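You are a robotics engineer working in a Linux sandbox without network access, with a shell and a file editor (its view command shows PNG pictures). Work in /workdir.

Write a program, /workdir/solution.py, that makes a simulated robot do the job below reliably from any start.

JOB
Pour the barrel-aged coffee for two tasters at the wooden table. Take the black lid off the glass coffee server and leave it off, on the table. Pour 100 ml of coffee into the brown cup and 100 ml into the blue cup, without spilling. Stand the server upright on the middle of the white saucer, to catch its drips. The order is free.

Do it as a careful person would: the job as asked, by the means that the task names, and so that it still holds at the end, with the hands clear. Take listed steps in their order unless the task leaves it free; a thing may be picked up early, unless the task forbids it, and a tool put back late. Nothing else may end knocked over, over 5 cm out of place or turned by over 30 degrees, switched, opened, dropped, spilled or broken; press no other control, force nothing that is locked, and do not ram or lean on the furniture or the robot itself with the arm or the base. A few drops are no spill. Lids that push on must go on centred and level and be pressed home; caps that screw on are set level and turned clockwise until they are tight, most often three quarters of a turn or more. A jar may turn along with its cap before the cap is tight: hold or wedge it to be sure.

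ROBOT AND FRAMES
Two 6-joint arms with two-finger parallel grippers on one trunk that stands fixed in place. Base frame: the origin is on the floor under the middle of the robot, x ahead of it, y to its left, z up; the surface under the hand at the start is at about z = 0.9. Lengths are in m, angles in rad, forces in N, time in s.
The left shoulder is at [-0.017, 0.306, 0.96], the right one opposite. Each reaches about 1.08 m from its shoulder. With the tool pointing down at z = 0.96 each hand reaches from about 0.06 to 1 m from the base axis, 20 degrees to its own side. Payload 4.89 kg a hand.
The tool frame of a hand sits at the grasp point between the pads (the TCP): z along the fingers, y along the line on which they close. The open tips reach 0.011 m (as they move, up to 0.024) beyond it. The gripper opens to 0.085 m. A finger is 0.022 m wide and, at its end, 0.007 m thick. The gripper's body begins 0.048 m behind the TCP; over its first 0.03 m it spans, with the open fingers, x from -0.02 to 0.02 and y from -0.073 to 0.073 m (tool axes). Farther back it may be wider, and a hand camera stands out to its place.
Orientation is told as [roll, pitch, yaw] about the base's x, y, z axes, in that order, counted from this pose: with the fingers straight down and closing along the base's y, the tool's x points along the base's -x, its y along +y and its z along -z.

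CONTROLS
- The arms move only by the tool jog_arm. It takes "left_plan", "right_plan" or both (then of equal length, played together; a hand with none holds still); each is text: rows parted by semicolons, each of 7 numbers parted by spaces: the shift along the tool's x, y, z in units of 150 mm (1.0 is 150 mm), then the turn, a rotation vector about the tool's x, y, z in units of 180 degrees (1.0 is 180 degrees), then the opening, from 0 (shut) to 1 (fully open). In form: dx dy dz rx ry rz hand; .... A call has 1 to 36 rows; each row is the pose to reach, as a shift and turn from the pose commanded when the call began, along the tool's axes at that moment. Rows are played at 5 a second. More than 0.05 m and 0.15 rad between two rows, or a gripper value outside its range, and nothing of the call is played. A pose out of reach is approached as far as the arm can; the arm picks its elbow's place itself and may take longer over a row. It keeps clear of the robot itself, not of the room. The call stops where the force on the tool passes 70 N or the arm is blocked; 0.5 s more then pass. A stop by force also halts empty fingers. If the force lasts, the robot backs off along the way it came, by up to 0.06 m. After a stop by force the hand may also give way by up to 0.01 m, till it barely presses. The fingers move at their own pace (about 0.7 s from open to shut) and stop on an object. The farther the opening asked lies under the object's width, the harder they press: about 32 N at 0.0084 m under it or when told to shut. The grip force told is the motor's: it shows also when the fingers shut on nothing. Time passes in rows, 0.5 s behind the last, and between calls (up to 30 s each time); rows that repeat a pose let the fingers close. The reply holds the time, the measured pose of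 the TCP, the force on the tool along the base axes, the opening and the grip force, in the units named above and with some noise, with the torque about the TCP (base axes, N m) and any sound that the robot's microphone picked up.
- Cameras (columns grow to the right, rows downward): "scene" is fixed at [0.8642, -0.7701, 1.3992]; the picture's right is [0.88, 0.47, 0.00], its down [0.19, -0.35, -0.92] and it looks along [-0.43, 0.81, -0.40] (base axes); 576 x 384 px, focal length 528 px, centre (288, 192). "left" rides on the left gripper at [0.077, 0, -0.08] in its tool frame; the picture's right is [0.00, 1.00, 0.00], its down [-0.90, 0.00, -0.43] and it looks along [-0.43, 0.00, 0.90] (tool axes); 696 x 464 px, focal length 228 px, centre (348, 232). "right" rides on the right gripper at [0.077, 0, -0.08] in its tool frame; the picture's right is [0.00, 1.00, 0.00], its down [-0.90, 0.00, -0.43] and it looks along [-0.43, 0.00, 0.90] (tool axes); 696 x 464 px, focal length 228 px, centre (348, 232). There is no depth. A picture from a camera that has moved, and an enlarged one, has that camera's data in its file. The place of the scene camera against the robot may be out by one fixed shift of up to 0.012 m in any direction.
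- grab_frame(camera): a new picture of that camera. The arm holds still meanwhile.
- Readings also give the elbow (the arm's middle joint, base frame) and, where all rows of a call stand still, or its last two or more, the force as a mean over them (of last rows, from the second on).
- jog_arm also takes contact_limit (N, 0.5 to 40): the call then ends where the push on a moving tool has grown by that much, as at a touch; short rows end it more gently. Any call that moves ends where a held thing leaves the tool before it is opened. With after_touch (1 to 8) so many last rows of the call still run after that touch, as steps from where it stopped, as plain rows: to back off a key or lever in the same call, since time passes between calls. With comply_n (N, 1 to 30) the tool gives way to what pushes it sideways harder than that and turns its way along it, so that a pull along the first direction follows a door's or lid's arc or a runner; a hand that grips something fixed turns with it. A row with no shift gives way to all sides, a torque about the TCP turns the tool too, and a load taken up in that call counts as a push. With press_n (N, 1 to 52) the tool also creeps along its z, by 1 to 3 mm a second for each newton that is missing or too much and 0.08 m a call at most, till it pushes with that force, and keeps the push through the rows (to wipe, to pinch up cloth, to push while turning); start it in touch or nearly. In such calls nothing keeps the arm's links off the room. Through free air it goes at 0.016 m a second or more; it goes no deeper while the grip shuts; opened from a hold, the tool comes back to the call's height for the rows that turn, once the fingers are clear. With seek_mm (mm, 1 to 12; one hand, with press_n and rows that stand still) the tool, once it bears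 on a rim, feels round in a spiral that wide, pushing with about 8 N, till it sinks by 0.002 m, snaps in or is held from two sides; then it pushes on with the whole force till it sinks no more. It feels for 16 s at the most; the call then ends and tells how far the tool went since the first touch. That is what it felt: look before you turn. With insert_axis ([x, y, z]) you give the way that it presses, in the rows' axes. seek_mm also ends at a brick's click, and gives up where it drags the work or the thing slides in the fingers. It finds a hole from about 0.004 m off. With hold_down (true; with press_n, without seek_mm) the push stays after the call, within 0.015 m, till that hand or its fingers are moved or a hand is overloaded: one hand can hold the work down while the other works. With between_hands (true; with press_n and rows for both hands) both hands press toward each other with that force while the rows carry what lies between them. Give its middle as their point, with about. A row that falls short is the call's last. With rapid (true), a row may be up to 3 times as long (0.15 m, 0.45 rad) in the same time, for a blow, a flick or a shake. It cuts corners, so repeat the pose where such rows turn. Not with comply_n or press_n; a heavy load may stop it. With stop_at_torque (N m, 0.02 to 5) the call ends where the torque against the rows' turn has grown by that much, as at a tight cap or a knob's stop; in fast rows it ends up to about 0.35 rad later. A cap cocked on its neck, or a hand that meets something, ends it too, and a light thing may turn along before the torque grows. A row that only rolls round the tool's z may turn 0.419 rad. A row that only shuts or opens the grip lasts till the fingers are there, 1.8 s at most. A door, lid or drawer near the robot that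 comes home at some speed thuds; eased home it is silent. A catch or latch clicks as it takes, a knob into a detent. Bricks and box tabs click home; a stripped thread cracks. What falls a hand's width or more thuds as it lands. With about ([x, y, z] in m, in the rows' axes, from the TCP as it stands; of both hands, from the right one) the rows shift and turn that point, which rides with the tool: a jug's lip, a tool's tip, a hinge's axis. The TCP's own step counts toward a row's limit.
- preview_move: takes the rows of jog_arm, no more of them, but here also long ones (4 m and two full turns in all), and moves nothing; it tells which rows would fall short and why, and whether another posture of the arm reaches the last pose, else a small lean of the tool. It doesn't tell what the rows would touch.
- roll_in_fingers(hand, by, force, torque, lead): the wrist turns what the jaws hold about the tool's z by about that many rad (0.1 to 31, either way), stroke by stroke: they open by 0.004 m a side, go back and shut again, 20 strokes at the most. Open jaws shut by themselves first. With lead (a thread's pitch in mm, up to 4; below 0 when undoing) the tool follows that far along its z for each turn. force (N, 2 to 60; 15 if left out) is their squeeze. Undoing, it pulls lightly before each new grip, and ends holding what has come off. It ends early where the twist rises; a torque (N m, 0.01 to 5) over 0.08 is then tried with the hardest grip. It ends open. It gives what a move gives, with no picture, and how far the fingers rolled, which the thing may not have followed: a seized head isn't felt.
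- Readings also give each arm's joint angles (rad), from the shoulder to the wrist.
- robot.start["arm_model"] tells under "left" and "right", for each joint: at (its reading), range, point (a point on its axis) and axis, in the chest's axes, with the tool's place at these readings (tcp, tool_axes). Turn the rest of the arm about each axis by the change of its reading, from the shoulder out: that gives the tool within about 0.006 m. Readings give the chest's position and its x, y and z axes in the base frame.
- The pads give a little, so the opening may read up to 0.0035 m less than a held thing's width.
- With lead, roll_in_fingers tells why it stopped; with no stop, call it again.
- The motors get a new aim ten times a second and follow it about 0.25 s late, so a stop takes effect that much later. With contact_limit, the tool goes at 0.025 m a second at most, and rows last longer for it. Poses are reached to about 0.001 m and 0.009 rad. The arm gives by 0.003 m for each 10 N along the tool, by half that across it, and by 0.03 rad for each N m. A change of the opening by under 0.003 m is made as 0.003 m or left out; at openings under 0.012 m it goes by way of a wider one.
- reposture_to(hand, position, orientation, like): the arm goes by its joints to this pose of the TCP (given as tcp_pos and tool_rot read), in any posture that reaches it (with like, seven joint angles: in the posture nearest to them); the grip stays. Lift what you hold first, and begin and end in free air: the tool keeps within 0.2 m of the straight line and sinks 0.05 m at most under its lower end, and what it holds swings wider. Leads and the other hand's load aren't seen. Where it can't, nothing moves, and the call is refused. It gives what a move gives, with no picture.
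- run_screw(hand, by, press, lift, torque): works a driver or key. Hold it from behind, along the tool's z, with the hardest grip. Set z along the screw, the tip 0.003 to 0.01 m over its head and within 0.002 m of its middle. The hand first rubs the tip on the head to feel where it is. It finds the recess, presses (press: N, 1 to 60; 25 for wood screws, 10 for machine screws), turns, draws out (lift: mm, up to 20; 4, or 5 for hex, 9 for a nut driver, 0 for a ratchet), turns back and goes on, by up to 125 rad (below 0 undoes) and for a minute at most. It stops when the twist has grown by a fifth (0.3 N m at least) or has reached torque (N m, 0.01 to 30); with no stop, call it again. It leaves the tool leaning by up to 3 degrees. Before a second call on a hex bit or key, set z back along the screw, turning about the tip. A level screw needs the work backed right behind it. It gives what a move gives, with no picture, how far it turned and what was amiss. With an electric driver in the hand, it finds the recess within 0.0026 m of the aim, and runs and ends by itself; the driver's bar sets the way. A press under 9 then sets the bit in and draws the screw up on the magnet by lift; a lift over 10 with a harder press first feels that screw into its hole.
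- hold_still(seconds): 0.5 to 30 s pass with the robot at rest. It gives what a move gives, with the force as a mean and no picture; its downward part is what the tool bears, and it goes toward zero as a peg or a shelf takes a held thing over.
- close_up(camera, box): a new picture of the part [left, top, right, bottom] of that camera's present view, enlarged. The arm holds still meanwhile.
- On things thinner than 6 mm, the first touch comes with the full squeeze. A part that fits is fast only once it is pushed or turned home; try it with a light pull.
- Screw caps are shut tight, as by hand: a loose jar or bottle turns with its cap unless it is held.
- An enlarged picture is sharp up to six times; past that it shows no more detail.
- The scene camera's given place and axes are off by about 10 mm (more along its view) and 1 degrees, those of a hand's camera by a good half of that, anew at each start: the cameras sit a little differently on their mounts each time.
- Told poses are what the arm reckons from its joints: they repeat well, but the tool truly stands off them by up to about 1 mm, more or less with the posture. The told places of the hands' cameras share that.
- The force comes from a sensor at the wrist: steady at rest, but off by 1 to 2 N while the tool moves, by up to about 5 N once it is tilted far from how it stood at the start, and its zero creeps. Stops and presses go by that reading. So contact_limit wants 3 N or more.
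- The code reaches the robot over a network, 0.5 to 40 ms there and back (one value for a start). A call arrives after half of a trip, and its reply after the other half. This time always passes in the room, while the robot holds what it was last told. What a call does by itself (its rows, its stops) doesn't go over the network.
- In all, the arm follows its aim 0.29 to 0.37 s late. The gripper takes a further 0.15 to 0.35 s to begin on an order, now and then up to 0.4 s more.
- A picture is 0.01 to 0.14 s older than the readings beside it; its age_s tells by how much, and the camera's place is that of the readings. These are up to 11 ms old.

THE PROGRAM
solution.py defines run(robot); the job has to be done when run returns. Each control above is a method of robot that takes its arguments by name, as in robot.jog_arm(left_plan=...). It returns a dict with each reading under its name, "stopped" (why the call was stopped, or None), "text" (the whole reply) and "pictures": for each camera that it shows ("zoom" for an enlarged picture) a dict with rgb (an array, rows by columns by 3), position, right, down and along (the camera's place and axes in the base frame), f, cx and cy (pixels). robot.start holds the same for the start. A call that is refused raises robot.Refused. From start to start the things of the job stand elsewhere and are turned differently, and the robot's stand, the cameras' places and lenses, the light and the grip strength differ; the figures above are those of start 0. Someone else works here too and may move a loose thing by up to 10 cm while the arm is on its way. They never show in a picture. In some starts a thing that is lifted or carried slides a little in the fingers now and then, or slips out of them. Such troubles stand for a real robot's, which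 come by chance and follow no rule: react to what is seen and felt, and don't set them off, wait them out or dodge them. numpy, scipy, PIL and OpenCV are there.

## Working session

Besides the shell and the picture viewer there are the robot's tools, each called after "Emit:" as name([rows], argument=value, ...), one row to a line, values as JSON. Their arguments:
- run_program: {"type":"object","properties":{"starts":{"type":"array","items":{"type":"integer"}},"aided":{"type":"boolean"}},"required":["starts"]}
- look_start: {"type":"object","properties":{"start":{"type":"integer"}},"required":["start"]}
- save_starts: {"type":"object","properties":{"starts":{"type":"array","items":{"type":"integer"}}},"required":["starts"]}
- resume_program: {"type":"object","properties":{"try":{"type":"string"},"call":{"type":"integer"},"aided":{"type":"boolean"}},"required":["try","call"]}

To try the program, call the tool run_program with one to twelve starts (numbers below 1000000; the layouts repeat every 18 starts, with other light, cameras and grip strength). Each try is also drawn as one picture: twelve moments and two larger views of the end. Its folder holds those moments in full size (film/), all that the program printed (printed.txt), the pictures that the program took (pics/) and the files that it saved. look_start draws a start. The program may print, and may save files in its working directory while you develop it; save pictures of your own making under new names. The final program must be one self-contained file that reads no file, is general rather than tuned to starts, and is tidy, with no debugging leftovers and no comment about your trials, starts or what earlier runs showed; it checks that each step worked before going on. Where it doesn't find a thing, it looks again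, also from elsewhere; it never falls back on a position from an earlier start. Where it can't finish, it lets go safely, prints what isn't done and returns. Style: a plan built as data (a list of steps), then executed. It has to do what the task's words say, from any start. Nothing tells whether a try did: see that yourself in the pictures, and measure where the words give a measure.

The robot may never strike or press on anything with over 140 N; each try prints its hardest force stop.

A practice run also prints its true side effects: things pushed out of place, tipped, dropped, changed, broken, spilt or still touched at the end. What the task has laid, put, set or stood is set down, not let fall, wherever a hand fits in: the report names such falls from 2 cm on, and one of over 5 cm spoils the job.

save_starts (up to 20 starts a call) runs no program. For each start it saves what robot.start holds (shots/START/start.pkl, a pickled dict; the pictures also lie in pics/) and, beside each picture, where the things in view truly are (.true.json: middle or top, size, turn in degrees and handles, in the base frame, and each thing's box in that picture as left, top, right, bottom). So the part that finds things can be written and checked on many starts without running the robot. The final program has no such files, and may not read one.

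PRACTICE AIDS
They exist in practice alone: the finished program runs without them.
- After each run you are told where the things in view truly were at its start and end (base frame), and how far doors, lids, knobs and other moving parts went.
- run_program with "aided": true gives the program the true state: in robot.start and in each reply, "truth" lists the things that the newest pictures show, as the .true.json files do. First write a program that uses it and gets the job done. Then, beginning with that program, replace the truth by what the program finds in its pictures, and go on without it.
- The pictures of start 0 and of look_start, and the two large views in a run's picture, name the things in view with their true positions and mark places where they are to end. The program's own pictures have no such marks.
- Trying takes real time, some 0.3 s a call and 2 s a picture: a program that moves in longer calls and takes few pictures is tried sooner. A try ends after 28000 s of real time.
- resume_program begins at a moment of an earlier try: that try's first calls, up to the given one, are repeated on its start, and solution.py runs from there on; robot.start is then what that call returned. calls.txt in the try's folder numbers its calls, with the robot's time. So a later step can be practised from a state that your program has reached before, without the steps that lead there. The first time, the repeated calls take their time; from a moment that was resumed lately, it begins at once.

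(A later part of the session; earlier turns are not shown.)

```bash
cd /workdir; ls; ls dev src runs | head -150; wc -l src/*.py; cat build.sh
```

```text
build.sh
dev
pics
runs
shots
solution.py
src
start0
dev:
L.sh
base.py
cal.pkl
core.py
debug.py
ed.py
f1.py
f2.py
f3.py
f4.py
fitmodel.py
layouts.pkl
layouts.py
lv.py
m_l0.png
m_l1.png
m_r0.png
m_r1.png
m_sc0.png
m_sc1.png
mini.py
mock.py
mockall.sh
mont.py
o.png
p1.py
p2.py
p3.py
p4.py
p5.py
p6.py
p7.py
p8.py
p9.py
probe.py
rect.py
ring.py
show.py
src_v1
summ.py
survey1.py
t1.py
t2.py
v1.py
v2.py
v3.py
v4.py
v5.py
vol.py
wall.py
wall2.py
x1.py
x2.py
x3.py
x4.py
x5.py
y1.py
y2.py
y3.py
y30.py
y31.py
y4.py

runs:
002_start9
003_start2
004_start12
005_start12
006_start12
007_start12
008_start12
009_start0
009_start1
009_start11
009_start13
009_start14
009_start15
009_start17
009_start3
009_start5
009_start7
009_start8
009_start9
010_start9
011_start9
012_start12
013_start12
014_start12
015_start12
016_start12
017_start0
017_start1
017_start2
017_start3
017_start4
017_start5
018_start11
020_start0
020_start1
020_start14
020_start17
020_start3
020_start7
021_start12
022_start0
023_start0
024_start14
024_start3
024_start7
025_start7
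026_start0
027_start11
027_start13
027_start14
027_start3
027_start5
027_start7
028_start3
029_start11
029_start14
029_start20
029_start22
029_start24
029_start26
029_start28
029_start9
030_start18

src:
a_geometry.py
b_arm.py
c_vision.py
d_body.py
e_planning.py
f_job.py
g_plan.py
   96 src/a_geometry.py
  101 src/b_arm.py
  380 src/c_vision.py
  111 src/d_body.py
  196 src/e_planning.py
  574 src/f_job.py
   38 src/g_plan.py
 1496 total
#!/bin/bash
cd /workdir
if [ "$1" = "d" ]; then cat src/*.py dev/debug.py ${2:+dev/$2} > solution.py; else cat src/*.py > solution.py; fi
python3 -c "import ast;ast.parse(open('solution.py').read())" && wc -l solution.py
```

```bash
cd /workdir; cat src/a_geometry.py src/b_arm.py
```

```text
"""Take the lid off a coffee server, pour 100 ml into each of two cups, stand the server on a saucer.

Lengths are in m, angles in rad, poses are 4x4 matrices in the base frame.
"""
import itertools
import math
from dataclasses import dataclass, field, replace
from functools import cached_property, lru_cache

import cv2
import numpy as np
from scipy import ndimage
from scipy.optimize import least_squares
from scipy.spatial.transform import Rotation

rad = np.radians
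X, Y, Z = np.eye(3)
HANDS = ("left", "right")
TABLE_Z = 0.9


class Trouble(Exception):
    """A step has not worked; it may be tried again."""


class NoWay(Trouble):
    """No clear way was found; the arm is in free air."""


class Bump(Trouble):
    """An arm has run into something."""


# ---------------------------------------------------------------- geometry

def vec(x, y, z):
    return np.stack(np.broadcast_arrays(x, y, z), -1).astype(float)


def norm(v):
    return np.linalg.norm(v, axis=-1)


def unit(v):
    return v / np.maximum(norm(v), 1e-12)[..., None]


def dot(a, b):
    return (a * b).sum(-1)


def heading(azimuth):
    return vec(np.cos(azimuth), np.sin(azimuth), 0)


def wrap(angle):
    return (angle + np.pi) % (2 * np.pi) - np.pi


def pose(position=(0, 0, 0), axes=np.eye(3)):
    position = np.asarray(position, float)
    out = np.zeros(np.broadcast_shapes(position.shape[:-1], axes.shape[:-2]) + (4, 4))
    out[..., :3, :3], out[..., :3, 3], out[..., 3, 3] = axes, position, 1
    return out


def turn(axis, angle):
    vectors = np.asarray(angle, float)[..., None] * axis
    axes = Rotation.from_rotvec(vectors.reshape(-1, 3)).as_matrix()
    return pose(axes=axes.reshape(vectors.shape[:-1] + (3, 3)))


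def nudge(six):
    """The pose for a shift and a rotation vector."""
    return pose(six[:3], Rotation.from_rotvec(six[3:]).as_matrix())


def offset(a, b):
    """The shift and the rotation vector from pose a to pose b, in a's axes."""
    step = np.linalg.inv(a) @ b
    return np.concatenate([step[..., :3, 3], Rotation.from_matrix(step[..., :3, :3]).as_rotvec()], -1)


def apply(frame, points):
    return points @ np.swapaxes(frame[..., :3, :3], -1, -2) + frame[..., None, :3, 3]


def combos(*values):
    """Every combination of the values, as one flat array for each argument."""
    return [a.ravel() for a in np.meshgrid(*values, indexing="ij")]


def between(a, b, count):
    return np.array([a @ nudge(offset(a, b) * t) for t in np.linspace(0, 1, count)])


# ---------------------------------------------------------------- the arms
# Joints are the six that move. The left arm is the mirror image of the right one.

SHOULDER = np.array([0.06, -0.42, 0.96])
UPPER_ARM, FOREARM, WRIST_SIDE, WRIST_LINK, TOOL_LENGTH = 0.425, 0.392, 0.134, 0.1, 0.242
JOINT_LOW = np.array([-0.5, -0.85, 0.1, -1.13, -2.5, -3.03])
JOINT_HIGH = np.array([2.0, 1.6, 2.8, 4.7, 2.5, 3.03])
MIRROR = {"left": np.array([1, -1, 1]), "right": np.array([1, 1, 1])}
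FULL_OPENING = 0.085
FINGERS_DOWN = pose(axes=np.diag([-1.0, 1.0, -1.0]))
CAMERA_MOUNT = pose([0.077, 0, -0.08], Rotation.from_euler("zy", [90, -25.5], degrees=True).as_matrix())

# Resting joints for the two postures of the wrist: +1 suits a steep hand, -1 a level one.
REST = {1: np.array([-0.3, -0.45, 1.55, 1.1, 1.57, 0.0]),
        -1: np.array([-0.3, -0.45, 1.55, -0.6, -1.57, 0.0])}
CROSSING = {wrist: np.array([-0.3, -0.45, 1.55, 0.3, 0.35 * wrist, 0.0]) for wrist in REST}
JOINT_SPREAD = np.array([0.3, 0.3, 0.35, 0.5, 0.5, 0.7])

# Balls (x, y, z, radius) that cover the hand in its tool frame, with the fingers shut.
HAND_BALLS = np.array([
    [0, 0, -0.255, 0.046], [0, 0, -0.21, 0.044], [0, 0, -0.165, 0.044], [0, 0, -0.125, 0.042],
    [0.085, 0, -0.095, 0.027], [0.055, 0, -0.115, 0.015], [-0.044, 0, -0.118, 0.022],
    [-0.044, 0, -0.098, 0.022], [0, 0, -0.085, 0.034], [0, 0.04, -0.062, 0.022], [0, -0.04, -0.062, 0.022],
    [0, 0.022, -0.03, 0.018], [0, -0.022, -0.03, 0.018], [0, 0, 0.006, 0.019], [0, 0, 0.006, 0.019]])
FINGER_TRAVEL = np.outer([0] * 9 + [0.15, -0.15, 0.4, -0.4, 0.5, -0.5], Y)  # of these balls, for each m of opening
LIMB_RADII = np.repeat([0.056, 0.058, 0.04, 0.044], [7, 3, 9, 6])
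ARM_RADII = np.concatenate([LIMB_RADII, HAND_BALLS[:, 3]])


def skeleton(q):
    """Elbow, three wrist points, the arm plane's normal and the tool's x and z, for a right arm."""
    q0, q1, q2, q3, q4, q5 = np.moveaxis(q, -1, 0)[..., None]
    out, normal = heading(q0[..., 0]), heading(q0[..., 0] + np.pi / 2)
    link = np.cos(q1 + q2 - q3) * out - np.sin(q1 + q2 - q3) * Z
    elbow = SHOULDER + UPPER_ARM * (np.sin(q1) * out + np.cos(q1) * Z)
    wrist1 = elbow + FOREARM * (np.sin(q1 + q2) * out + np.cos(q1 + q2) * Z)
    wrist2 = wrist1 + WRIST_SIDE * normal
    z = np.cos(q4) * normal + np.sin(q4) * np.cross(normal, link)
    x = -np.cos(q5) * link - np.sin(q5) * np.cross(z, link)
    return elbow, wrist1, wrist2, wrist2 + WRIST_LINK * link, normal, x, z


def forward(hand, q):
    *_, wrist3, _, x, z = (v * MIRROR[hand] for v in skeleton(q))
    return pose(wrist3 + TOOL_LENGTH * z, np.stack([x, np.cross(z, x), z], -1))


def joint_room(q):
    """How far the joints are from their limits and from the wrist's singular posture."""
    return np.minimum(np.minimum(q - JOINT_LOW, JOINT_HIGH - q).min(-1), np.abs(q[..., 4]) - 0.25)


def within_range(q, wrist):
    return np.where(((joint_room(q) > 0) & (q[..., 4] * wrist > 0))[..., None], q, np.nan)


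def inverse(hand, wrist, tool):
    """Joints for tool poses in one posture of the wrist; NaN where they are out of reach."""
    x, z, tcp = (tool[..., :3, i] * MIRROR[hand] for i in (0, 2, 3))
    wrist3 = tcp - TOOL_LENGTH * z - SHOULDER
    with np.errstate(invalid="ignore", divide="ignore"):
        q0 = np.arctan2(wrist3[..., 1], wrist3[..., 0]) - np.arcsin(WRIST_SIDE / norm(wrist3[..., :2]))
        out, normal = heading(q0), heading(q0 + np.pi / 2)
        q4 = wrist * np.arccos(dot(z, normal))
        link = np.cross(z, normal) / np.sin(q4)[..., None]
        q5 = np.arctan2(-dot(x, np.cross(z, link)), -dot(x, link))
        wrist1 = wrist3 - WRIST_LINK * link
        ahead, high = dot(wrist1, out), wrist1[..., 2]
        q2 = np.arccos((ahead ** 2 + high ** 2 - UPPER_ARM ** 2 - FOREARM ** 2) / (2 * UPPER_ARM * FOREARM))
        q1 = np.arctan2(ahead, high) - np.arctan2(FOREARM * np.sin(q2), UPPER_ARM + FOREARM * np.cos(q2))
        q3 = wrap(q1 + q2 - np.arctan2(dot(link, out), link[..., 2])) + np.pi / 2
    return within_range(np.stack([q0, q1, q2, q3, q4, q5], -1), wrist)


def arm_balls(hand, q, opening):
    """Centres of the balls that cover an arm, matching ARM_RADII."""
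    elbow, wrist1, wrist2, wrist3, normal, _, _ = skeleton(q)
    limbs = [(SHOULDER + 0.138 * normal, elbow + 0.138 * normal, 7),
             (elbow + 0.02 * normal, elbow + 0.14 * normal, 3),
             (elbow + 0.007 * normal, wrist1 + 0.007 * normal, 9),
             (wrist1 - 0.012 * normal, wrist2 - 0.035 * normal, 3),
             (wrist2 - 0.15 * (wrist3 - wrist2), wrist3, 3)]
    centres = np.concatenate([np.linspace(a, b, n, axis=-2) for a, b, n in limbs], -2) * MIRROR[hand]
    return np.concatenate([centres, apply(forward(hand, q), HAND_BALLS[:, :3] + opening * FINGER_TRAVEL)], -2)


def ball_gap(centres, radii, others, other_radii):
    """The narrowest gap between two sets of balls."""
    squares = (dot(centres, centres)[..., None] + dot(others, others)[..., None, :]
               - 2 * centres @ np.swapaxes(others, -1, -2))
    return (np.sqrt(np.maximum(squares, 0)) - radii[:, None] - other_radii).min((-2, -1))


def post_gap(centres, radii, posts):
    """The narrowest gap between balls and upright cylinders (x, y, radius, top)."""
    aside = norm(centres[..., None, :2] - posts[:, :2]) - posts[:, 2]
    above = centres[..., None, 2] - posts[:, 3]
    gap = np.hypot(np.maximum(aside, 0), np.maximum(above, 0)) + np.minimum(np.maximum(aside, above), 0)
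    return (gap - radii[:, None]).min((-2, -1))
```

```bash
cd /workdir; cat src/c_vision.py
```

```text
# ---------------------------------------------------------------- the things
# Each has its frame at the middle of its foot. The server's x points to its handle.

CUP_RADIUS, CUP_HEIGHT = 0.0495, 0.058
SAUCER_RADIUS, SAUCER_HEIGHT = 0.0745, 0.019
COLLAR_OUTSIDE, COLLAR_INSIDE, COLLAR_LOW, COLLAR_HIGH = 0.0434, 0.0412, 0.085, 0.1074
KNOB_RADIUS, KNOB_LAID = 0.0228, 0.02
TUBE_RADIUS = 0.0046
HANDLE = np.array([[0.0592, 0, 0.1088], [0.0678, 0, 0.1018], [0.0745, 0, 0.0898], [0.0772, 0, 0.0779],
                   [0.0791, 0, 0.062], [0.077, 0, 0.0505], [0.0705, 0, 0.0418]])
# Inside of a cup: height, radius and the millilitres that wet the wall up to there.
CUP_WALL = np.array([[0.006, 0.022, 0], [0.011, 0.031, 8], [0.017, 0.0352, 27], [0.02, 0.0368, 39],
                     [0.026, 0.0399, 66], [0.032, 0.0422, 97.5], [0.038, 0.0437, 131], [0.053, 0.0457, 225]])
RIMS = {"cup": (CUP_RADIUS, CUP_HEIGHT), "saucer": (SAUCER_RADIUS, SAUCER_HEIGHT)}

# Corners of an open finger's pad, along its outline in the hand's camera.
PAD_CORNERS = np.array([[0.011, 0.05, 0.011], [0.011, 0.0425, 0.011], [-0.01, 0.0425, 0.011], [-0.01, 0.0425, -0.02]])

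HOOKED = pose([0.0765, 0, 0.08])  # where the fingers hold the handle

# How far a fit may move a thing along and about its own axes.
SLIDING = np.array([0.03, 0.03, 0, 0, 0, 0])
TURNING = np.array([0.03, 0.03, 0, 0, 0, 0.3])
IN_HAND = np.array([0.003, 0, 0.004, 0.15, 0.1, 0.15])
RIM_PLAY = np.array([0.03, 0.03, 0.005, 0, 0, 0])
MOUNT_PLAY = np.array([0.005, 0.005, 0.005, 0.01, 0.01, 0.01])


def standing(x, y, azimuth=0.0, z=TABLE_Z):
    return pose(vec(x, y, z)) @ turn(Z, azimuth)


def azimuth_of(frame):
    return math.atan2(frame[1, 0], frame[0, 0])


def upright(frame, z):
    return standing(*frame[:2, 3], azimuth_of(frame), z)


def circle(radius, height, eye, count=72):
    """Points of a level circle and, for each, the way out of its outline as seen from eye."""
    out = heading(np.linspace(0, 2 * np.pi, count, endpoint=False))
    points = radius * out + height * Z
    across = unit(np.cross(points - eye, np.cross(Z, out)))
    return points, across * np.sign(dot(across, out))[:, None]


def tube(line, radius, eye, count=24):
    """The same for both flanks of a tube along a line."""
    at = np.linspace(0, len(line) - 1, count)
    middle, tangent = (np.stack([np.interp(at, np.arange(len(line)), c) for c in a.T], -1)
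                       for a in (line, np.gradient(line, axis=0)))
    across = unit(np.cross(tangent, middle - eye))
    across = np.concatenate([across, -across])
    return np.tile(middle, (2, 1)) + radius * across, across


def finger_outline(eye):
    """The same for the pads of the open fingers, in the tool's frame."""
    points, across = [], []
    for side, (start, end) in itertools.product((1, -1), zip(PAD_CORNERS, PAD_CORNERS[1:])):
        line = np.linspace(start, end, 12)[2:-2] * (1, side, 1)
        points.append(line)
        across.append(side * unit(np.cross(line - eye, line[1] - line[0])))
    return np.concatenate(points), np.concatenate(across)


def outline(kind, eye):
    """The outline by which a thing is measured, in its own frame."""
    if kind == "fingers":
        return finger_outline(eye)
    if kind in RIMS:
        return circle(*RIMS[kind], eye)
    if kind == "lid":
        return circle(KNOB_RADIUS, KNOB_LAID, eye)
    parts = [tube(HANDLE, TUBE_RADIUS, eye)] if kind == "server" else []
    for height, side in ((COLLAR_HIGH, 1), (COLLAR_LOW, -1)):
        for radius, outward in ((COLLAR_OUTSIDE, 1), (COLLAR_INSIDE, -1)):
            points, across = circle(radius, height, eye)
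            shows = dot(points[:, :2], points[:, :2] - eye[:2]) * side * outward > 0
            parts.append((points[shows], outward * across[shows]))
    return tuple(np.concatenate(p) for p in zip(*parts))


# ---------------------------------------------------------------- pictures

def ramp(value, low, high):
    return np.clip((value - low) / (high - low), 0, 1).astype(np.float32)


def pooled(maps, doubt):
    """Mean of the maps that know a cell, drawn toward zero where few do."""
    return np.nansum(maps, 0) / (np.isfinite(maps).sum(0) + doubt)


class View:
    """A picture with its camera. mounts holds the corrections found for the cameras' told places."""

    def __init__(self, camera, picture, mounts, opening=None, wood_colour=None):
        self.camera, self.mounts, self.opening = camera, mounts, opening
        self.rgb = np.asarray(picture["rgb"], np.float32)
        self.f, self.centre = picture["f"], np.array([picture["cx"], picture["cy"]])
        axes = np.column_stack([picture[k] for k in ("right", "down", "along")])
        self.told = pose(picture["position"], Rotation.from_matrix(axes).as_matrix())
        if wood_colour is None:
            r, g, b = np.moveaxis(self.rgb, -1, 0)
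            warm = (r > 80) & (g < r) & (g > 0.55 * r) & (b < 0.62 * r)
            wood_colour = np.median(self.rgb[warm], axis=0) if warm.sum() > 500 else np.array([190, 140, 60])
        self.wood_colour = wood_colour

    @property
    def frame(self):
        return self.told @ nudge(self.mounts[self.camera])

    @property
    def eye(self):
        return self.frame[:3, 3]

    def project(self, points):
        local = (points - self.eye) @ self.frame[:3, :3]
        depth = np.where(local[..., 2:] > 0.01, local[..., 2:], np.nan)
        return self.centre + self.f * local[..., :2] / depth

    @cached_property
    def open_sight(self):
        """Where the picture is not covered by its own hand."""
        rows, columns = np.indices(self.rgb.shape[:2])
        if self.opening is None:
            return np.ones(rows.shape, bool)
        aside = np.abs(columns - self.centre[0]) - 2100 * self.opening / 2
        below = rows - (236 + 32 * (self.opening / FULL_OPENING) ** 2)
        fingers = (below > 0) & (aside > -26) & (aside < 36 + np.maximum(0.8 * below, 2.4 * below - 70))
        return ~fingers & (rows < 375)

    def sample(self, image, points, own_hand=False):
        """Values of an image of this view at points in space; NaN where these are out of sight."""
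        pixels = np.nan_to_num(self.project(points) - 0.5, nan=-9).astype(np.float32)
        source = np.where(self.open_sight | own_hand, image, np.nan).astype(np.float32)
        return cv2.remap(source, pixels, None, cv2.INTER_LINEAR, borderValue=np.nan)

    @cached_property
    def tone(self):
        """Log of each colour, relative to the table's wood."""
        return np.log((cv2.GaussianBlur(self.rgb, (0, 0), 0.7) + 8) / (self.wood_colour + 8))

    @cached_property
    def pale(self):
        return ramp(self.tone[..., 2] - self.tone[..., 0], 0.3, 0.6) * ramp(self.tone[..., 2], 0.1, 0.4)

    @cached_property
    def dark(self):
        return ramp(self.tone[..., 0], -0.6, -1.1)

    @cached_property
    def green(self):
        red, green, blue = np.moveaxis(self.tone, -1, 0)
        return ramp(green - red, 0.55, 0.75) * ramp(blue - green, 1.0, 0.8)

    @cached_property
    def wood(self):
        red, green, blue = np.moveaxis(self.tone, -1, 0)
        return ramp(blue - red, 0.62, 0.45) * ramp(red, -0.8, -0.55) * ramp(np.abs(green - red), 0.25, 0.15)


@dataclass
class Edges:
    """Found edges: each says that a point of the thing lies in a plane through the camera."""
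    view: View
    points: np.ndarray
    planes: np.ndarray
    share: float

    def misses(self, frame, mount=None):
        """By how many pixels the outline of a thing at frame lies outside each edge."""
        camera = self.view.frame if mount is None else self.view.told @ nudge(mount)
        local = apply(np.linalg.inv(camera) @ frame, self.points)
        return dot(self.planes, local) / norm(local) * min(self.view.f, 600)


def find_edges(view, kind, frame, reach):
    """Search the outline of a thing, expected at frame, up to reach across."""
    own, across = outline(kind, apply(np.linalg.inv(frame), view.eye[None])[0])
    points, across = apply(frame, own), across @ frame[:3, :3].T
    step = 0.4 * np.median(norm(points - view.eye)) / view.f
    count = int(reach / step) + 4
    lines = points[:, None] + across[:, None] * step * np.arange(-count, count + 1)[:, None]
    red, _, blue = np.moveaxis(view.rgb, -1, 0)
    image = red - blue if kind == "fingers" else -blue if kind in RIMS else red  # darker on the thing than round it
    profile = view.sample(image, lines, kind == "fingers") / view.wood_colour[0]
    seen = np.isfinite(profile).all(1)
    rise = ndimage.gaussian_filter1d(np.nan_to_num(profile), 1.5, order=1, mode="nearest")
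    peaks = np.where(rise[:, 1:-1] >= np.maximum(rise[:, :-2], rise[:, 2:]), rise[:, 1:-1], 0)
    best = np.argmax(peaks * np.hanning(4 * count - 1)[count:-count], 1) + 1
    before, peak, after = (rise[np.arange(len(best)), best + k] for k in (-1, 0, 1))
    good = seen & (peaks[np.arange(len(best)), best - 1] > 0.018)
    fine = 0.5 * (before - after) / np.minimum(before - 2 * peak + after, -1e-9)
    rays = unit(points + across * (step * (best + fine - count))[:, None] - view.eye)
    planes = unit(across - dot(across, rays)[:, None] * rays) @ view.frame[:3, :3]
    return Edges(view, own[good], planes[good], good.mean())


def fit_outline(views, kind, frame, reaches=(0.01, 0.004, 0.002), play=SLIDING, pivot=np.eye(4)):
    """Move a thing onto its edges. Gives its frame and, for the best view, the share of edges that agree."""
    free = play > 0
    for reach in reaches:
        found = [find_edges(v, kind, frame, reach) for v in views]

        def moved(p, start=frame):
            return start @ pivot @ nudge(np.diag(play)[:, free] @ p) @ np.linalg.inv(pivot)

        def misses(p):
            return np.concatenate([e.misses(moved(p)) for e in found] + [p])

        frame = moved(least_squares(misses, np.zeros(free.sum()), loss="cauchy", f_scale=250 * reach).x)
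    return frame, max(e.share * np.mean(np.abs(e.misses(frame)) < 1.0) if e.share else 0.0 for e in found)


def handle_azimuth(views, frame):
    """The way that the server's handle points, and how clearly it shows."""
    azimuths = rad(np.arange(0, 360, 2))
    frames = standing(*frame[:2, 3], azimuths, frame[2, 3])
    line = apply(frames, np.concatenate([HANDLE[1:-1], (HANDLE[1:-2] + HANDLE[2:-1]) / 2]))
    contrasts = []
    for view in views:
        across = unit(np.cross(apply(frames, HANDLE[[4]]) - apply(frames, HANDLE[[1]]), line - view.eye))
        on, *beside = (view.sample(view.tone[..., 0], line + k * across) for k in (0, 0.01, -0.01))
        contrast = (np.clip(np.maximum(*beside) - on, 0, 0.6) + np.clip(np.minimum(*beside) - on, -0.3, 0.6)
                    - np.clip(on + 1.2, 0, 0.8))
        contrasts.append(np.where(np.isfinite(contrast).mean(1) > 0.5, pooled(contrast.T, 0.1), np.nan))
    score = pooled(contrasts, 0.15 * len(views))
    return azimuths[np.argmax(score)], score.max()


def fit_standing(views, frame):
    """Like fit_outline, for the standing server with its handle any way round."""
    frame, _ = fit_outline(views, "collar", frame, (0.012, 0.005))
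    azimuth, clarity = handle_azimuth(views, frame)
    frame, share = fit_outline(views, "server", standing(*frame[:2, 3], azimuth, frame[2, 3]), (0.006, 0.002), TURNING)
    return frame, share * (clarity > 0.45)


def fit_held(view, frame):
    """Like fit_outline, for the server that may have swung about its handle."""
    swings = [HOOKED @ turn(X, roll) @ turn(Z, yaw) @ np.linalg.inv(HOOKED)
              for roll, yaw in itertools.product(rad([0, -12, 12]), repeat=2)]
    fits = [fit_outline([view], "collar", frame @ swing, (0.01, 0.004, 0.002), IN_HAND, HOOKED) for swing in swings]
    return max(fits, key=lambda fit: fit[1] - 2 * norm(offset(frame @ HOOKED, fit[0] @ HOOKED)[:3]))


def coffee_in(view, cup):
    """The millilitres in a cup, from how high the coffee reaches on its far wall."""
    cup, share = fit_outline([view], "cup", cup, (0.006, 0.002, 0.001), RIM_PLAY)
    heights = np.arange(CUP_WALL[-1, 0], CUP_WALL[0, 0], -0.0001)
    radii = np.interp(heights, *CUP_WALL.T[:2])
    away = np.arctan2(*(cup[:3, 3] - view.eye)[1::-1])
    wall = cup[:3, 3] + heading(away + rad(np.arange(-60, 61, 2)))[:, None] * radii[:, None] + heights[:, None] * Z
    shade = view.sample(view.rgb[..., 1], wall)
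    white = shade[:, :30].mean(1)
    usable = (white > 0.55 * view.wood_colour[1]) & np.isfinite(shade).all(1)
    if share < 0.4 or usable.sum() < 15:
        raise Trouble("the inside of the cup is not in sight")
    rays = view.eye - wall
    exits = wall + rays * ((CUP_HEIGHT - heights) / rays[..., 2])[..., None]
    hidden = norm(exits[..., :2] - cup[:2, 3]) > CUP_RADIUS - 0.004
    profile = np.ma.median(np.ma.array(shade / white[:, None], mask=hidden)[usable], 0).filled(1)
    if profile.min() > 0.35:
        return 0.0
    dry = max(np.argmax(profile <= 0.35) - 45, 0)  # on the wall above the meniscus
    level = heights[dry + np.argmax(profile[dry:] < 0.75 * profile[dry])]
    return float(np.interp(level, *CUP_WALL.T[::2]))


# ---------------------------------------------------------------- searching the table

CELL = 0.004
GRID = np.stack(np.meshgrid(np.arange(0.1, 1.3, CELL), np.arange(-0.65, 0.65, CELL), indexing="ij"), -1)


def layer(height):
    return vec(GRID[..., 0], GRID[..., 1], TABLE_Z + height)


def ring_mean(values, inner, outer):
    """Mean of a grid over a ring round each cell; NaN where less than 60 % of the ring is known."""
    span = np.arange(-int(outer / CELL), int(outer / CELL) + 1) * CELL
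    distance = np.hypot(*np.meshgrid(span, span))
    ring = ((distance >= inner) & (distance <= outer)).astype(np.float32)
    known = cv2.filter2D(np.isfinite(values).astype(np.float32), -1, ring, borderType=cv2.BORDER_CONSTANT)
    total = cv2.filter2D(np.nan_to_num(values), -1, ring, borderType=cv2.BORDER_CONSTANT)
    return np.where(known > 0.6 * ring.sum(), total / np.maximum(known, 1), np.nan)


def likeness(view, kind):
    """For each cell, how much the view looks as if the thing stood there."""
    if kind in RIMS:
        radius, height = RIMS[kind]
        pale = view.sample(view.pale, layer(height))
        return ring_mean(pale, radius - 0.011, radius - 0.002) - ring_mean(pale, radius + 0.004, radius + 0.014)
    if kind == "lid":
        dark = view.sample(view.dark, layer(KNOB_LAID))
        return ring_mean(dark, 0, KNOB_RADIUS - 0.002) - 2 * ring_mean(dark, 0.047, 0.06)
    collar = view.sample(view.dark, layer(0.1))
    return (ring_mean(collar, 0.034, 0.043) + ring_mean(view.sample(view.dark, layer(0.015)), 0, 0.05)) / 2 \
        - 0.8 * ring_mean(collar, 0.085, 0.11)


def search(views, kind, count=1, slack=0.0, allowed=True):
    """The likeliest places of a thing, as (x, y) and likeness."""
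    size = 2 * int(slack / CELL) + 1
    maps = [likeness(v, kind) for v in views]
    maps = [np.where(np.isfinite(m), ndimage.maximum_filter(np.nan_to_num(m, nan=-1), size), np.nan) for m in maps]
    score = ndimage.gaussian_filter(pooled(maps, 0.15 * len(views)), 0.8) * allowed
    places = []
    for _ in range(count):
        best = np.unravel_index(np.argmax(score), score.shape)
        places.append((GRID[best], score[best]))
        score = np.where(norm(GRID - GRID[best]) < 0.09, 0, score)
    return places


def calibrate(views, things, mounts):
    """Fit the cameras' true mounts to their own open fingers and to round things (kind, frame) on the table."""
    fingers = []
    for view in views:
        tool = view.told @ np.linalg.inv(CAMERA_MOUNT)
        seen, share = fit_outline([view], "fingers", tool, (0.013, 0.008, 0.004, 0.002), MOUNT_PLAY)
        if share > 0.7:
            fingers.append((tool, find_edges(view, "fingers", seen, 0.002)))
    frames = [frame for _, frame in things]
    for reach in (0.004, 0.0025):
        rims = []
        for view, (i, (kind, _)) in itertools.product(views, enumerate(things)):
            seen, share = fit_outline([view], kind, frames[i], (0.02, 0.008, reach))
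            if share > 0.6 and norm(seen[:2, 3] - frames[i][:2, 3]) < 5 * reach + 0.005:
                rims.append((i, find_edges(view, kind, seen, reach)))

        def misses(p):
            mount, blur = dict(zip(HANDS, p[:12].reshape(2, 6))), dict(zip(HANDS, 100 * p[12:14]))
            places = standing(*p[14:].reshape(-1, 2).T)
            return np.concatenate([e.misses(places[i], mount[e.view.camera]) - blur[e.view.camera] for i, e in rims]
                                  + [e.misses(tool, mount[e.view.camera]) for tool, e in fingers]
                                  + [six / MOUNT_PLAY for six in mount.values()])

        start = np.concatenate([mounts[hand] for hand in HANDS] + [np.zeros(2)] + [f[:2, 3] for f in frames])
        fit = least_squares(misses, start, loss="soft_l1", f_scale=0.4, x_scale=0.01).x
        mounts.update(zip(HANDS, fit[:12].reshape(2, 6)))
        frames = standing(*fit[14:].reshape(-1, 2).T)


def spot(views, kind, allowed=True):
    """The frame of a thing that the views show within the allowed cells, or None."""
    if kind == "server":
        fits = [fit_standing(views, standing(*xy)) for xy, _ in search(views, kind, 3, allowed=allowed)]
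    else:
        fits = [fit_outline(views, kind, standing(*xy)) for xy, score in search(views, kind, allowed=allowed)
                if score > 0.35]
    frame, share = max(fits, key=lambda fit: fit[1], default=(None, 0))
    return frame if share > 0.3 else None


def find_bag(views):
    """Where the tall green coffee bag stands, or None: below its green, a column that hides the wood."""
    green = pooled([ring_mean(v.sample(v.green, layer(0.16)), 0, 0.04) for v in views], 0.15 * len(views))
    if green.max() < 0.08:
        return None
    solid = sum(pooled([ring_mean(1 - v.sample(v.wood, layer(height)), 0, 0.04) for v in views], 0.3)
                for height in (0.02, 0.06, 0.1, 0.14, 0.17))
    return GRID[np.unravel_index(np.argmax(solid * (green > 0.4 * green.max())), green.shape)]


def bare_table(views):
    """The cells where most views show bare wood."""
    return pooled([v.sample(v.wood, layer(0)) for v in views], 0.3) > 0.45


def cells_near(frame, distance):
    return norm(GRID - frame[:2, 3]) < distance
```

```bash
cd /workdir; cat src/d_body.py src/e_planning.py
```

```text
# ---------------------------------------------------------------- the robot's controls

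ROW_UNITS = np.repeat([0.15, np.pi], 3)
BRISK, CALM, SLOW = np.array([0.035, 0.11]), np.array([0.02, 0.06]), np.array([0.005, 0.02])  # m and rad a row


def row_count(steps, pace):
    return np.maximum(norm(steps[..., :3]) / pace[0], norm(steps[..., 3:]) / pace[1])


class Body:
    """The robot in terms of poses, joints and views."""

    def __init__(self, robot):
        self.robot, self.readings = robot, dict(robot.start)
        self.opening = {hand: min(self.width(hand), FULL_OPENING) for hand in HANDS}
        self.mounts = {hand: np.zeros(6) for hand in HANDS}
        self.wood_colour = {}

    def call(self, control, **arguments):
        try:
            reply = getattr(self.robot, control)(**arguments)
        except self.robot.Refused as refusal:
            raise Trouble(f"{control} was refused: {refusal}") from None
        self.readings.update(reply)
        return reply

    def joints(self, hand):
        return np.delete(self.readings[f"{hand}_joint angles"], 2)

    def wrist(self, hand):
        return 1 if self.joints(hand)[4] > 0 else -1

    def width(self, hand):
        return self.readings[f"{hand}_gripper_width"]

    def tool(self, hand):
        axes = Rotation.from_euler("xyz", self.readings[f"{hand}_tool_rot"]).as_matrix()
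        return pose(self.readings[f"{hand}_tcp_pos"], axes) @ FINGERS_DOWN

    def jog(self, hand, steps, rest=2, touch=None):
        """Play steps from the commanded pose and rest at the last. Tells whether a touch ended them."""
        rows = np.column_stack([steps / ROW_UNITS, np.full(len(steps), self.opening[hand] / FULL_OPENING)])
        rows = [" ".join(f"{value:.5f}" for value in row) for row in rows]
        arguments = {f"{hand}_plan": ";".join(rows + rows[-1:] * rest)}
        if steps.any() and "fall short" in self.call("preview_move", **arguments)["text"]:
            raise NoWay(f"the {hand} arm would fall short")
        if touch:
            arguments["contact_limit"] = touch
        stopped = self.call("jog_arm", **arguments)["stopped"]
        if not stopped or touch and "as much as was asked" in stopped:
            return bool(stopped)
        raise Trouble(stopped) if "left the tool" in stopped else Bump(stopped)

    def follow(self, hand, path, pace, touch=None):
        """Move through a chain of tool poses. Tells whether a touch ended the move."""
        path = np.concatenate([self.tool(hand)[None], path])
        length = np.concatenate([[0], np.cumsum(row_count(offset(path[:-1], path[1:]), pace))])
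        marks = np.linspace(0, length[-1], int(length[-1]) + 2)[1:]
        index, part = np.divmod(np.interp(marks, length, np.arange(len(path))).clip(0, len(path) - 1.0001), 1)
        rows = np.array([path[i] @ nudge(offset(path[i], path[i + 1]) * t) for i, t in zip(index.astype(int), part)])
        for chunk in np.array_split(rows, math.ceil(len(rows) / min(34, int(3 / pace[1])))):
            if self.jog(hand, offset(self.tool(hand), chunk), touch=touch):
                return True
            if norm(offset(self.tool(hand), chunk[-1])[:3]) > 0.02:
                raise Bump(f"the {hand} arm fell short of its aim")
        return False

    def line(self, hand, target, pace=CALM, touch=None):
        return self.follow(hand, between(self.tool(hand), target, 8)[1:], pace, touch)

    def shift(self, hand, by, pace=CALM, touch=None):
        return self.line(hand, pose(by) @ self.tool(hand), pace, touch)

    def settle(self, hand, target):
        """Take out what a long move has left of error."""
        if row_count(offset(self.tool(hand), target), np.array([0.001, 0.012])) > 1:
            self.line(hand, target)

    def grip(self, hand, opening):
        """Move the fingers and give the width at which they end."""
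        self.opening[hand] = opening
        self.jog(hand, np.zeros((1, 6)), rest=4)
        return self.width(hand)

    def wait(self, seconds):
        self.call("hold_still", seconds=seconds)

    def reposture(self, hand, q):
        tool = forward(hand, q)
        orientation = Rotation.from_matrix((tool @ FINGERS_DOWN)[:3, :3]).as_euler("xyz")
        self.call("reposture_to", hand=hand, position=tool[:3, 3].tolist(), orientation=orientation.tolist(),
                  like=np.insert(q, 2, 0).tolist())
        if np.abs(self.joints(hand) - q).max() > 0.2:
            raise Trouble(f"the {hand} wrist did not turn over")

    def look(self, hand):
        picture = self.call("grab_frame", camera=hand)["pictures"][hand]
        return View(hand, picture, self.mounts, self.width(hand), self.wood_colour.get(hand))

    def zoom(self, view, point, radius):
        """A new, enlarged picture of the surroundings of a point that a view shows."""
        middle = view.project(point)
        extent = np.abs(view.project(point + radius * view.frame[:3, :2].T) - middle).max()
        half = np.array([1.5, 1]) * max(extent, 39)
        middle = np.clip(middle, half, 2 * view.centre - half)
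        box = np.concatenate([middle - half, middle + half]).round().astype(int).tolist()
        picture = self.call("close_up", camera=view.camera, box=box)["pictures"]["zoom"]
        return View(view.camera, picture, self.mounts, None, view.wood_colour)


# ---------------------------------------------------------------- finding room and ways

TABLE_POST = (10.2, 0.0, 10.0, TABLE_Z + 0.015)  # as high as the flat things on it
POLE_POST = (0.03, 0.0, 0.05, 2.0)
SERVER_BALLS = np.array([[*(0.045 * heading(a) + 0.018 * Z), 0.019] for a in rad(np.arange(0, 360, 45))]
                        + [[0, 0, 0.05, 0.052], [0, 0, 0.09, 0.047]])
ENOUGH, AMPLE = 0.008, 0.04  # gaps to plan with
REGRIP, HOPELESS = 0.3, 99  # Choices are weighed by risks: that of a new grip on the server, that of a dead end.
SAUCER, TABLE = 2, 3  # where the server may stop, besides the cups 0 and 1
LEVEL = pose(axes=np.array([[0.0, 0, 1], [0, -1, 0], [1, 0, 0]]))  # fingers along x, camera on top
LOOK_BACK = pose(axes=np.column_stack([Y, -Z, -X]))  # an upright camera that looks along -x
STAND_OFF = 0.07  # from where a hand measures the handle
LIP = np.array([-0.052, 0, 0.119])
POUR_TILTS = rad([0, 25, 40, 50, 60, 70, 80, 92])
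LIP_HEIGHTS = np.array([0.21, 0.18, 0.145, 0.12, 0.103, 0.093, 0.09, 0.09])
AZIMUTHS = rad(np.arange(0, 360, 10))


def other(hand):
    return HANDS[hand == "left"]


def up(height):
    return pose(height * Z)


def back(distance):
    return pose(-distance * Z)


def tightness(ease):
    """The risk of working with so little room."""
    return np.where(ease > 0.003, 8 * np.maximum(AMPLE - ease, 0) + 150 * np.maximum(ENOUGH - ease, 0), np.inf)


def covering(hand, q, opening, grip=None):
    """Centres and radii of the balls round an arm, and round the server if it is held with grip."""
    centres = arm_balls(hand, q, opening)
    if grip is None:
        return centres, ARM_RADII
    server = apply(forward(hand, q) @ np.linalg.inv(grip), SERVER_BALLS[:, :3])
    return np.concatenate([centres, server], -2), np.concatenate([ARM_RADII, SERVER_BALLS[:, 3]])


@dataclass
class Space:
    """What one arm has to keep clear of."""
    hand: str
    posts: np.ndarray
    centres: np.ndarray
    radii: np.ndarray
    opening: float = 0.01

    def gap(self, q, grip=None):
        """The narrowest gap for each set of joints; -1 where they are out of reach."""
        reachable = np.isfinite(q[..., 0])
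        gaps = np.full(reachable.shape, -1.0)
        if reachable.any():
            centres, radii = covering(self.hand, q[reachable], self.opening, grip)
            gaps[reachable] = np.minimum.reduce([
                post_gap(centres[:, 1:], radii[1:], self.posts),
                ball_gap(centres, radii, self.centres, self.radii) - 0.015,
                ball_gap(centres[:, 27:], radii[27:], centres[:, :17], radii[:17]) - 0.008,
                ball_gap(centres[:, 19:27], radii[19:27], centres[:, :7], radii[:7])])
        return gaps

    def ease(self, q, grip=None):
        """Like gap, but also small where a joint is near its limit."""
        return np.fmin(self.gap(q, grip), ENOUGH + 0.12 * (joint_room(q) - 0.1))

    def chain_ease(self, chains, grip=None):
        """The least ease along each chain of joints; below zero where a chain breaks."""
        ease = np.where((np.abs(np.diff(chains, axis=-2)) < 0.9).all((-2, -1)), 1.0, -1.0)
        for q in np.moveaxis(chains, -2, 0):
            ease[ease > 0] = np.minimum(ease[ease > 0], self.ease(q[ease > 0], grip))
        return ease

    def route(self, start, goal, joints, spread, grip=None):
        """A clear chain of joints from start to goal, both given as parameters of the function joints."""
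        end_gaps = self.gap(joints(np.array([start, goal])), grip)
        random = np.random.default_rng(0)

        def clear(a, b, margin):
            path = np.linspace(*np.broadcast_arrays(a, b), 30, axis=-2)
            needed = np.minimum.reduce([gap - 0.003 + 0.025 * norm((path - end) / spread)
                                        for gap, end in zip(end_gaps, (start, goal))])
            q = joints(path)
            smooth = (np.abs(np.diff(q, axis=-2)) < 0.5).all((-2, -1))
            return smooth & (self.gap(q, grip) > np.minimum(needed, margin)).all(-1)

        for margin, scale in ((0.035, 0.0), (0.035, 0.5), (0.03, 1.2), (0.012, 0.7), (0.012, 2.0)):
            count = 80 if scale else 1
            outs, ins = (end + scale * spread * random.normal(size=(count, len(start))) for end in (start, goal))
            outs, ins = outs[clear(start, outs, margin)], ins[clear(ins, goal, margin)]
            pairs = random.permutation(np.column_stack(combos(np.arange(len(outs)), np.arange(len(ins)))))[:200]
            ways = np.stack(np.broadcast_arrays(start, outs[pairs[:, 0]], ins[pairs[:, 1]], goal), 1)
            ways = ways[clear(ways[:, 1], ways[:, 2], margin)]
            if len(ways):
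                way = ways[np.argmin(norm(np.diff(ways, axis=1) / spread).sum(1))]
                return joints(np.concatenate([np.linspace(a, b, 30) for a, b in zip(way, way[1:])]))
        raise NoWay(f"no clear way for the {self.hand} arm")


@dataclass(frozen=True)
class Hold:
    """A way to hold the server: an arm, its wrist's posture and the tool's pose in the server's frame."""
    hand: str
    wrist: int
    grip: np.ndarray
    stages: tuple  # (opening, distance short of the grip): the fingers go in, and shut, stage by stage
    risk: float

    def joints(self, frames, before=np.eye(4)):
        return inverse(self.hand, self.wrist, frames @ self.grip @ before)

    def ease_standing(self, space, frames):
        """How freely the hand comes to, and lifts, the server that stands at frames."""
        return space.chain_ease(np.stack([self.joints(up(lift) @ frames, back(distance))
                                          for lift, distance in itertools.product((0, 0.04), (0, STAND_OFF))], -2))

    def branch(self, q):
        """Numbers the ranges of joints (0 to 2) between which the wrist cannot carry the server upright."""
        half_turns = np.round(np.nan_to_num(q[..., 5]) / np.pi)
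        passes_over = (half_turns == 1) & (self.wrist == 1 and self.grip[2, 2] < -0.3)
        return np.where(passes_over, 1, half_turns + 1).astype(int)


def hook(hand, wrist, side, pitch, slant):
    """One finger through the handle's ring and one outside it. The thin tips centre the ring for the thicker rest."""
    depth = 0.004 + 0.012 * pitch
    grip = HOOKED @ turn(Y, -rad(10)) @ turn(Z, side * (np.pi / 2 + slant)) @ turn(Y, pitch) @ LEVEL @ back(depth)
    risk = np.interp(pitch, rad([0, 8, 16, 23, 30]), [0.02, 0, 0.01, 0.08, 0.45]) + 1.2 * slant ** 2
    return Hold(hand, wrist, grip, ((0.021, 0.018 - depth), (0.0145, 0)), risk)


def pinch(hand, tilt, roll):
    """The handle's flanks between the fingers, from above: enough to slide the server, not to lift it."""
    grip = pose([0.074, 0, 0.096]) @ turn(Y, tilt) @ FINGERS_DOWN @ turn(Z, roll) @ back(0.014)
    return Hold(hand, 1, grip, ((0.03, 0),), 0.1 * abs(tilt))


# A steep hook does not go deep into the ring, and in a slanted one the server tends to roll.
HOOKS = [hook(*way) for way in itertools.product(HANDS, (1, -1), (1, -1), rad([0, 8, 16, 23, 30]), rad([0, 12, 24]))]
PINCHES = [pinch(*way) for way in itertools.product(HANDS, rad([-25, -12, 0, 12, 25]), (0, np.pi))]


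def beside_cup(cup, azimuth, lift):
    """The upright server's frame before it pours into a cup, with its handle toward azimuth."""
    lip = vec(*cup[:2, 3], TABLE_Z + LIP_HEIGHTS[0] + lift) + 0.02 * heading(azimuth)
    return pose(lip) @ turn(Z, azimuth) @ pose(-LIP)


def tilted(frame, tilts):
    """The server's frames as it tips from frame, with its lip sinking straight down."""
    sink = LIP_HEIGHTS[0] - np.interp(tilts, POUR_TILTS, LIP_HEIGHTS)
    return frame[..., None, :, :] @ pose(LIP - sink[:, None] * Z) @ turn(Y, -tilts) @ pose(-LIP)


def next_goals(goals):
    return [goal for goal in goals if goal != SAUCER] or goals


def outlook(risks, stops, goals):
    """For each hold (row) and stop (column): the least risk of meeting all goals if the server goes there next."""
    totals = np.full(risks.shape, np.inf)
    for goal in next_goals(goals):
        rest = [g for g in goals if g != goal]
        after = outlook(risks, stops, rest).min(1, keepdims=True) if rest else 0
        totals = np.where(stops == goal, risks + after, totals)
    for _ in range(3):
        taken_anew = (risks + totals.min(1, keepdims=True)).min(0)
        totals = np.where(stops == TABLE, risks + REGRIP + taken_anew.clip(max=HOPELESS), totals)
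    return totals


@lru_cache(16)
def viewpoints(hand, *point):
    """Joints at which a hand's camera has a point in its picture, shuffled; the camera's places; their costs."""
    grid = combos(rad(np.arange(0, 360, 20)), rad([36, 47, 58, 69]), [0.25, 0.33, 0.43, 0.55],
                  rad([0, 90, 180, 270]), np.arange(4), (1, -1))
    azimuth, elevation, distance, roll, aim, wrist = grid
    aside, down = rad([[0, 32, -32, 0], [0, 10, 10, 28]])[:, aim]
    cameras = (pose(point) @ turn(Z, azimuth) @ turn(Y, -elevation) @ pose(distance[:, None] * X)
               @ LOOK_BACK @ turn(Z, roll) @ turn(X, -down) @ turn(Y, aside))
    q = inverse(hand, wrist, cameras @ np.linalg.inv(CAMERA_MOUNT))
    cost = 0.06 * distance + 0.03 * np.abs(elevation - rad(50)) + 0.005 * (aim > 0)
    chosen = np.random.default_rng(0).permutation(np.flatnonzero(joint_room(q) > 0.25))
    return q[chosen], cameras[chosen, :3, 3], cost[chosen]


def in_sight(eyes, points, centres, radii):
    """For each eye, the share of the points that no ball hides."""
    rays, balls = points - eyes[:, None], centres - eyes[:, None]
    along = unit(rays) @ np.swapaxes(balls, 1, 2)
    hides = (dot(balls, balls)[:, None] - along ** 2 < radii ** 2) & (along > 0) & (along < norm(rays)[..., None])
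    return 1 - hides.any(-1).mean(-1)
```

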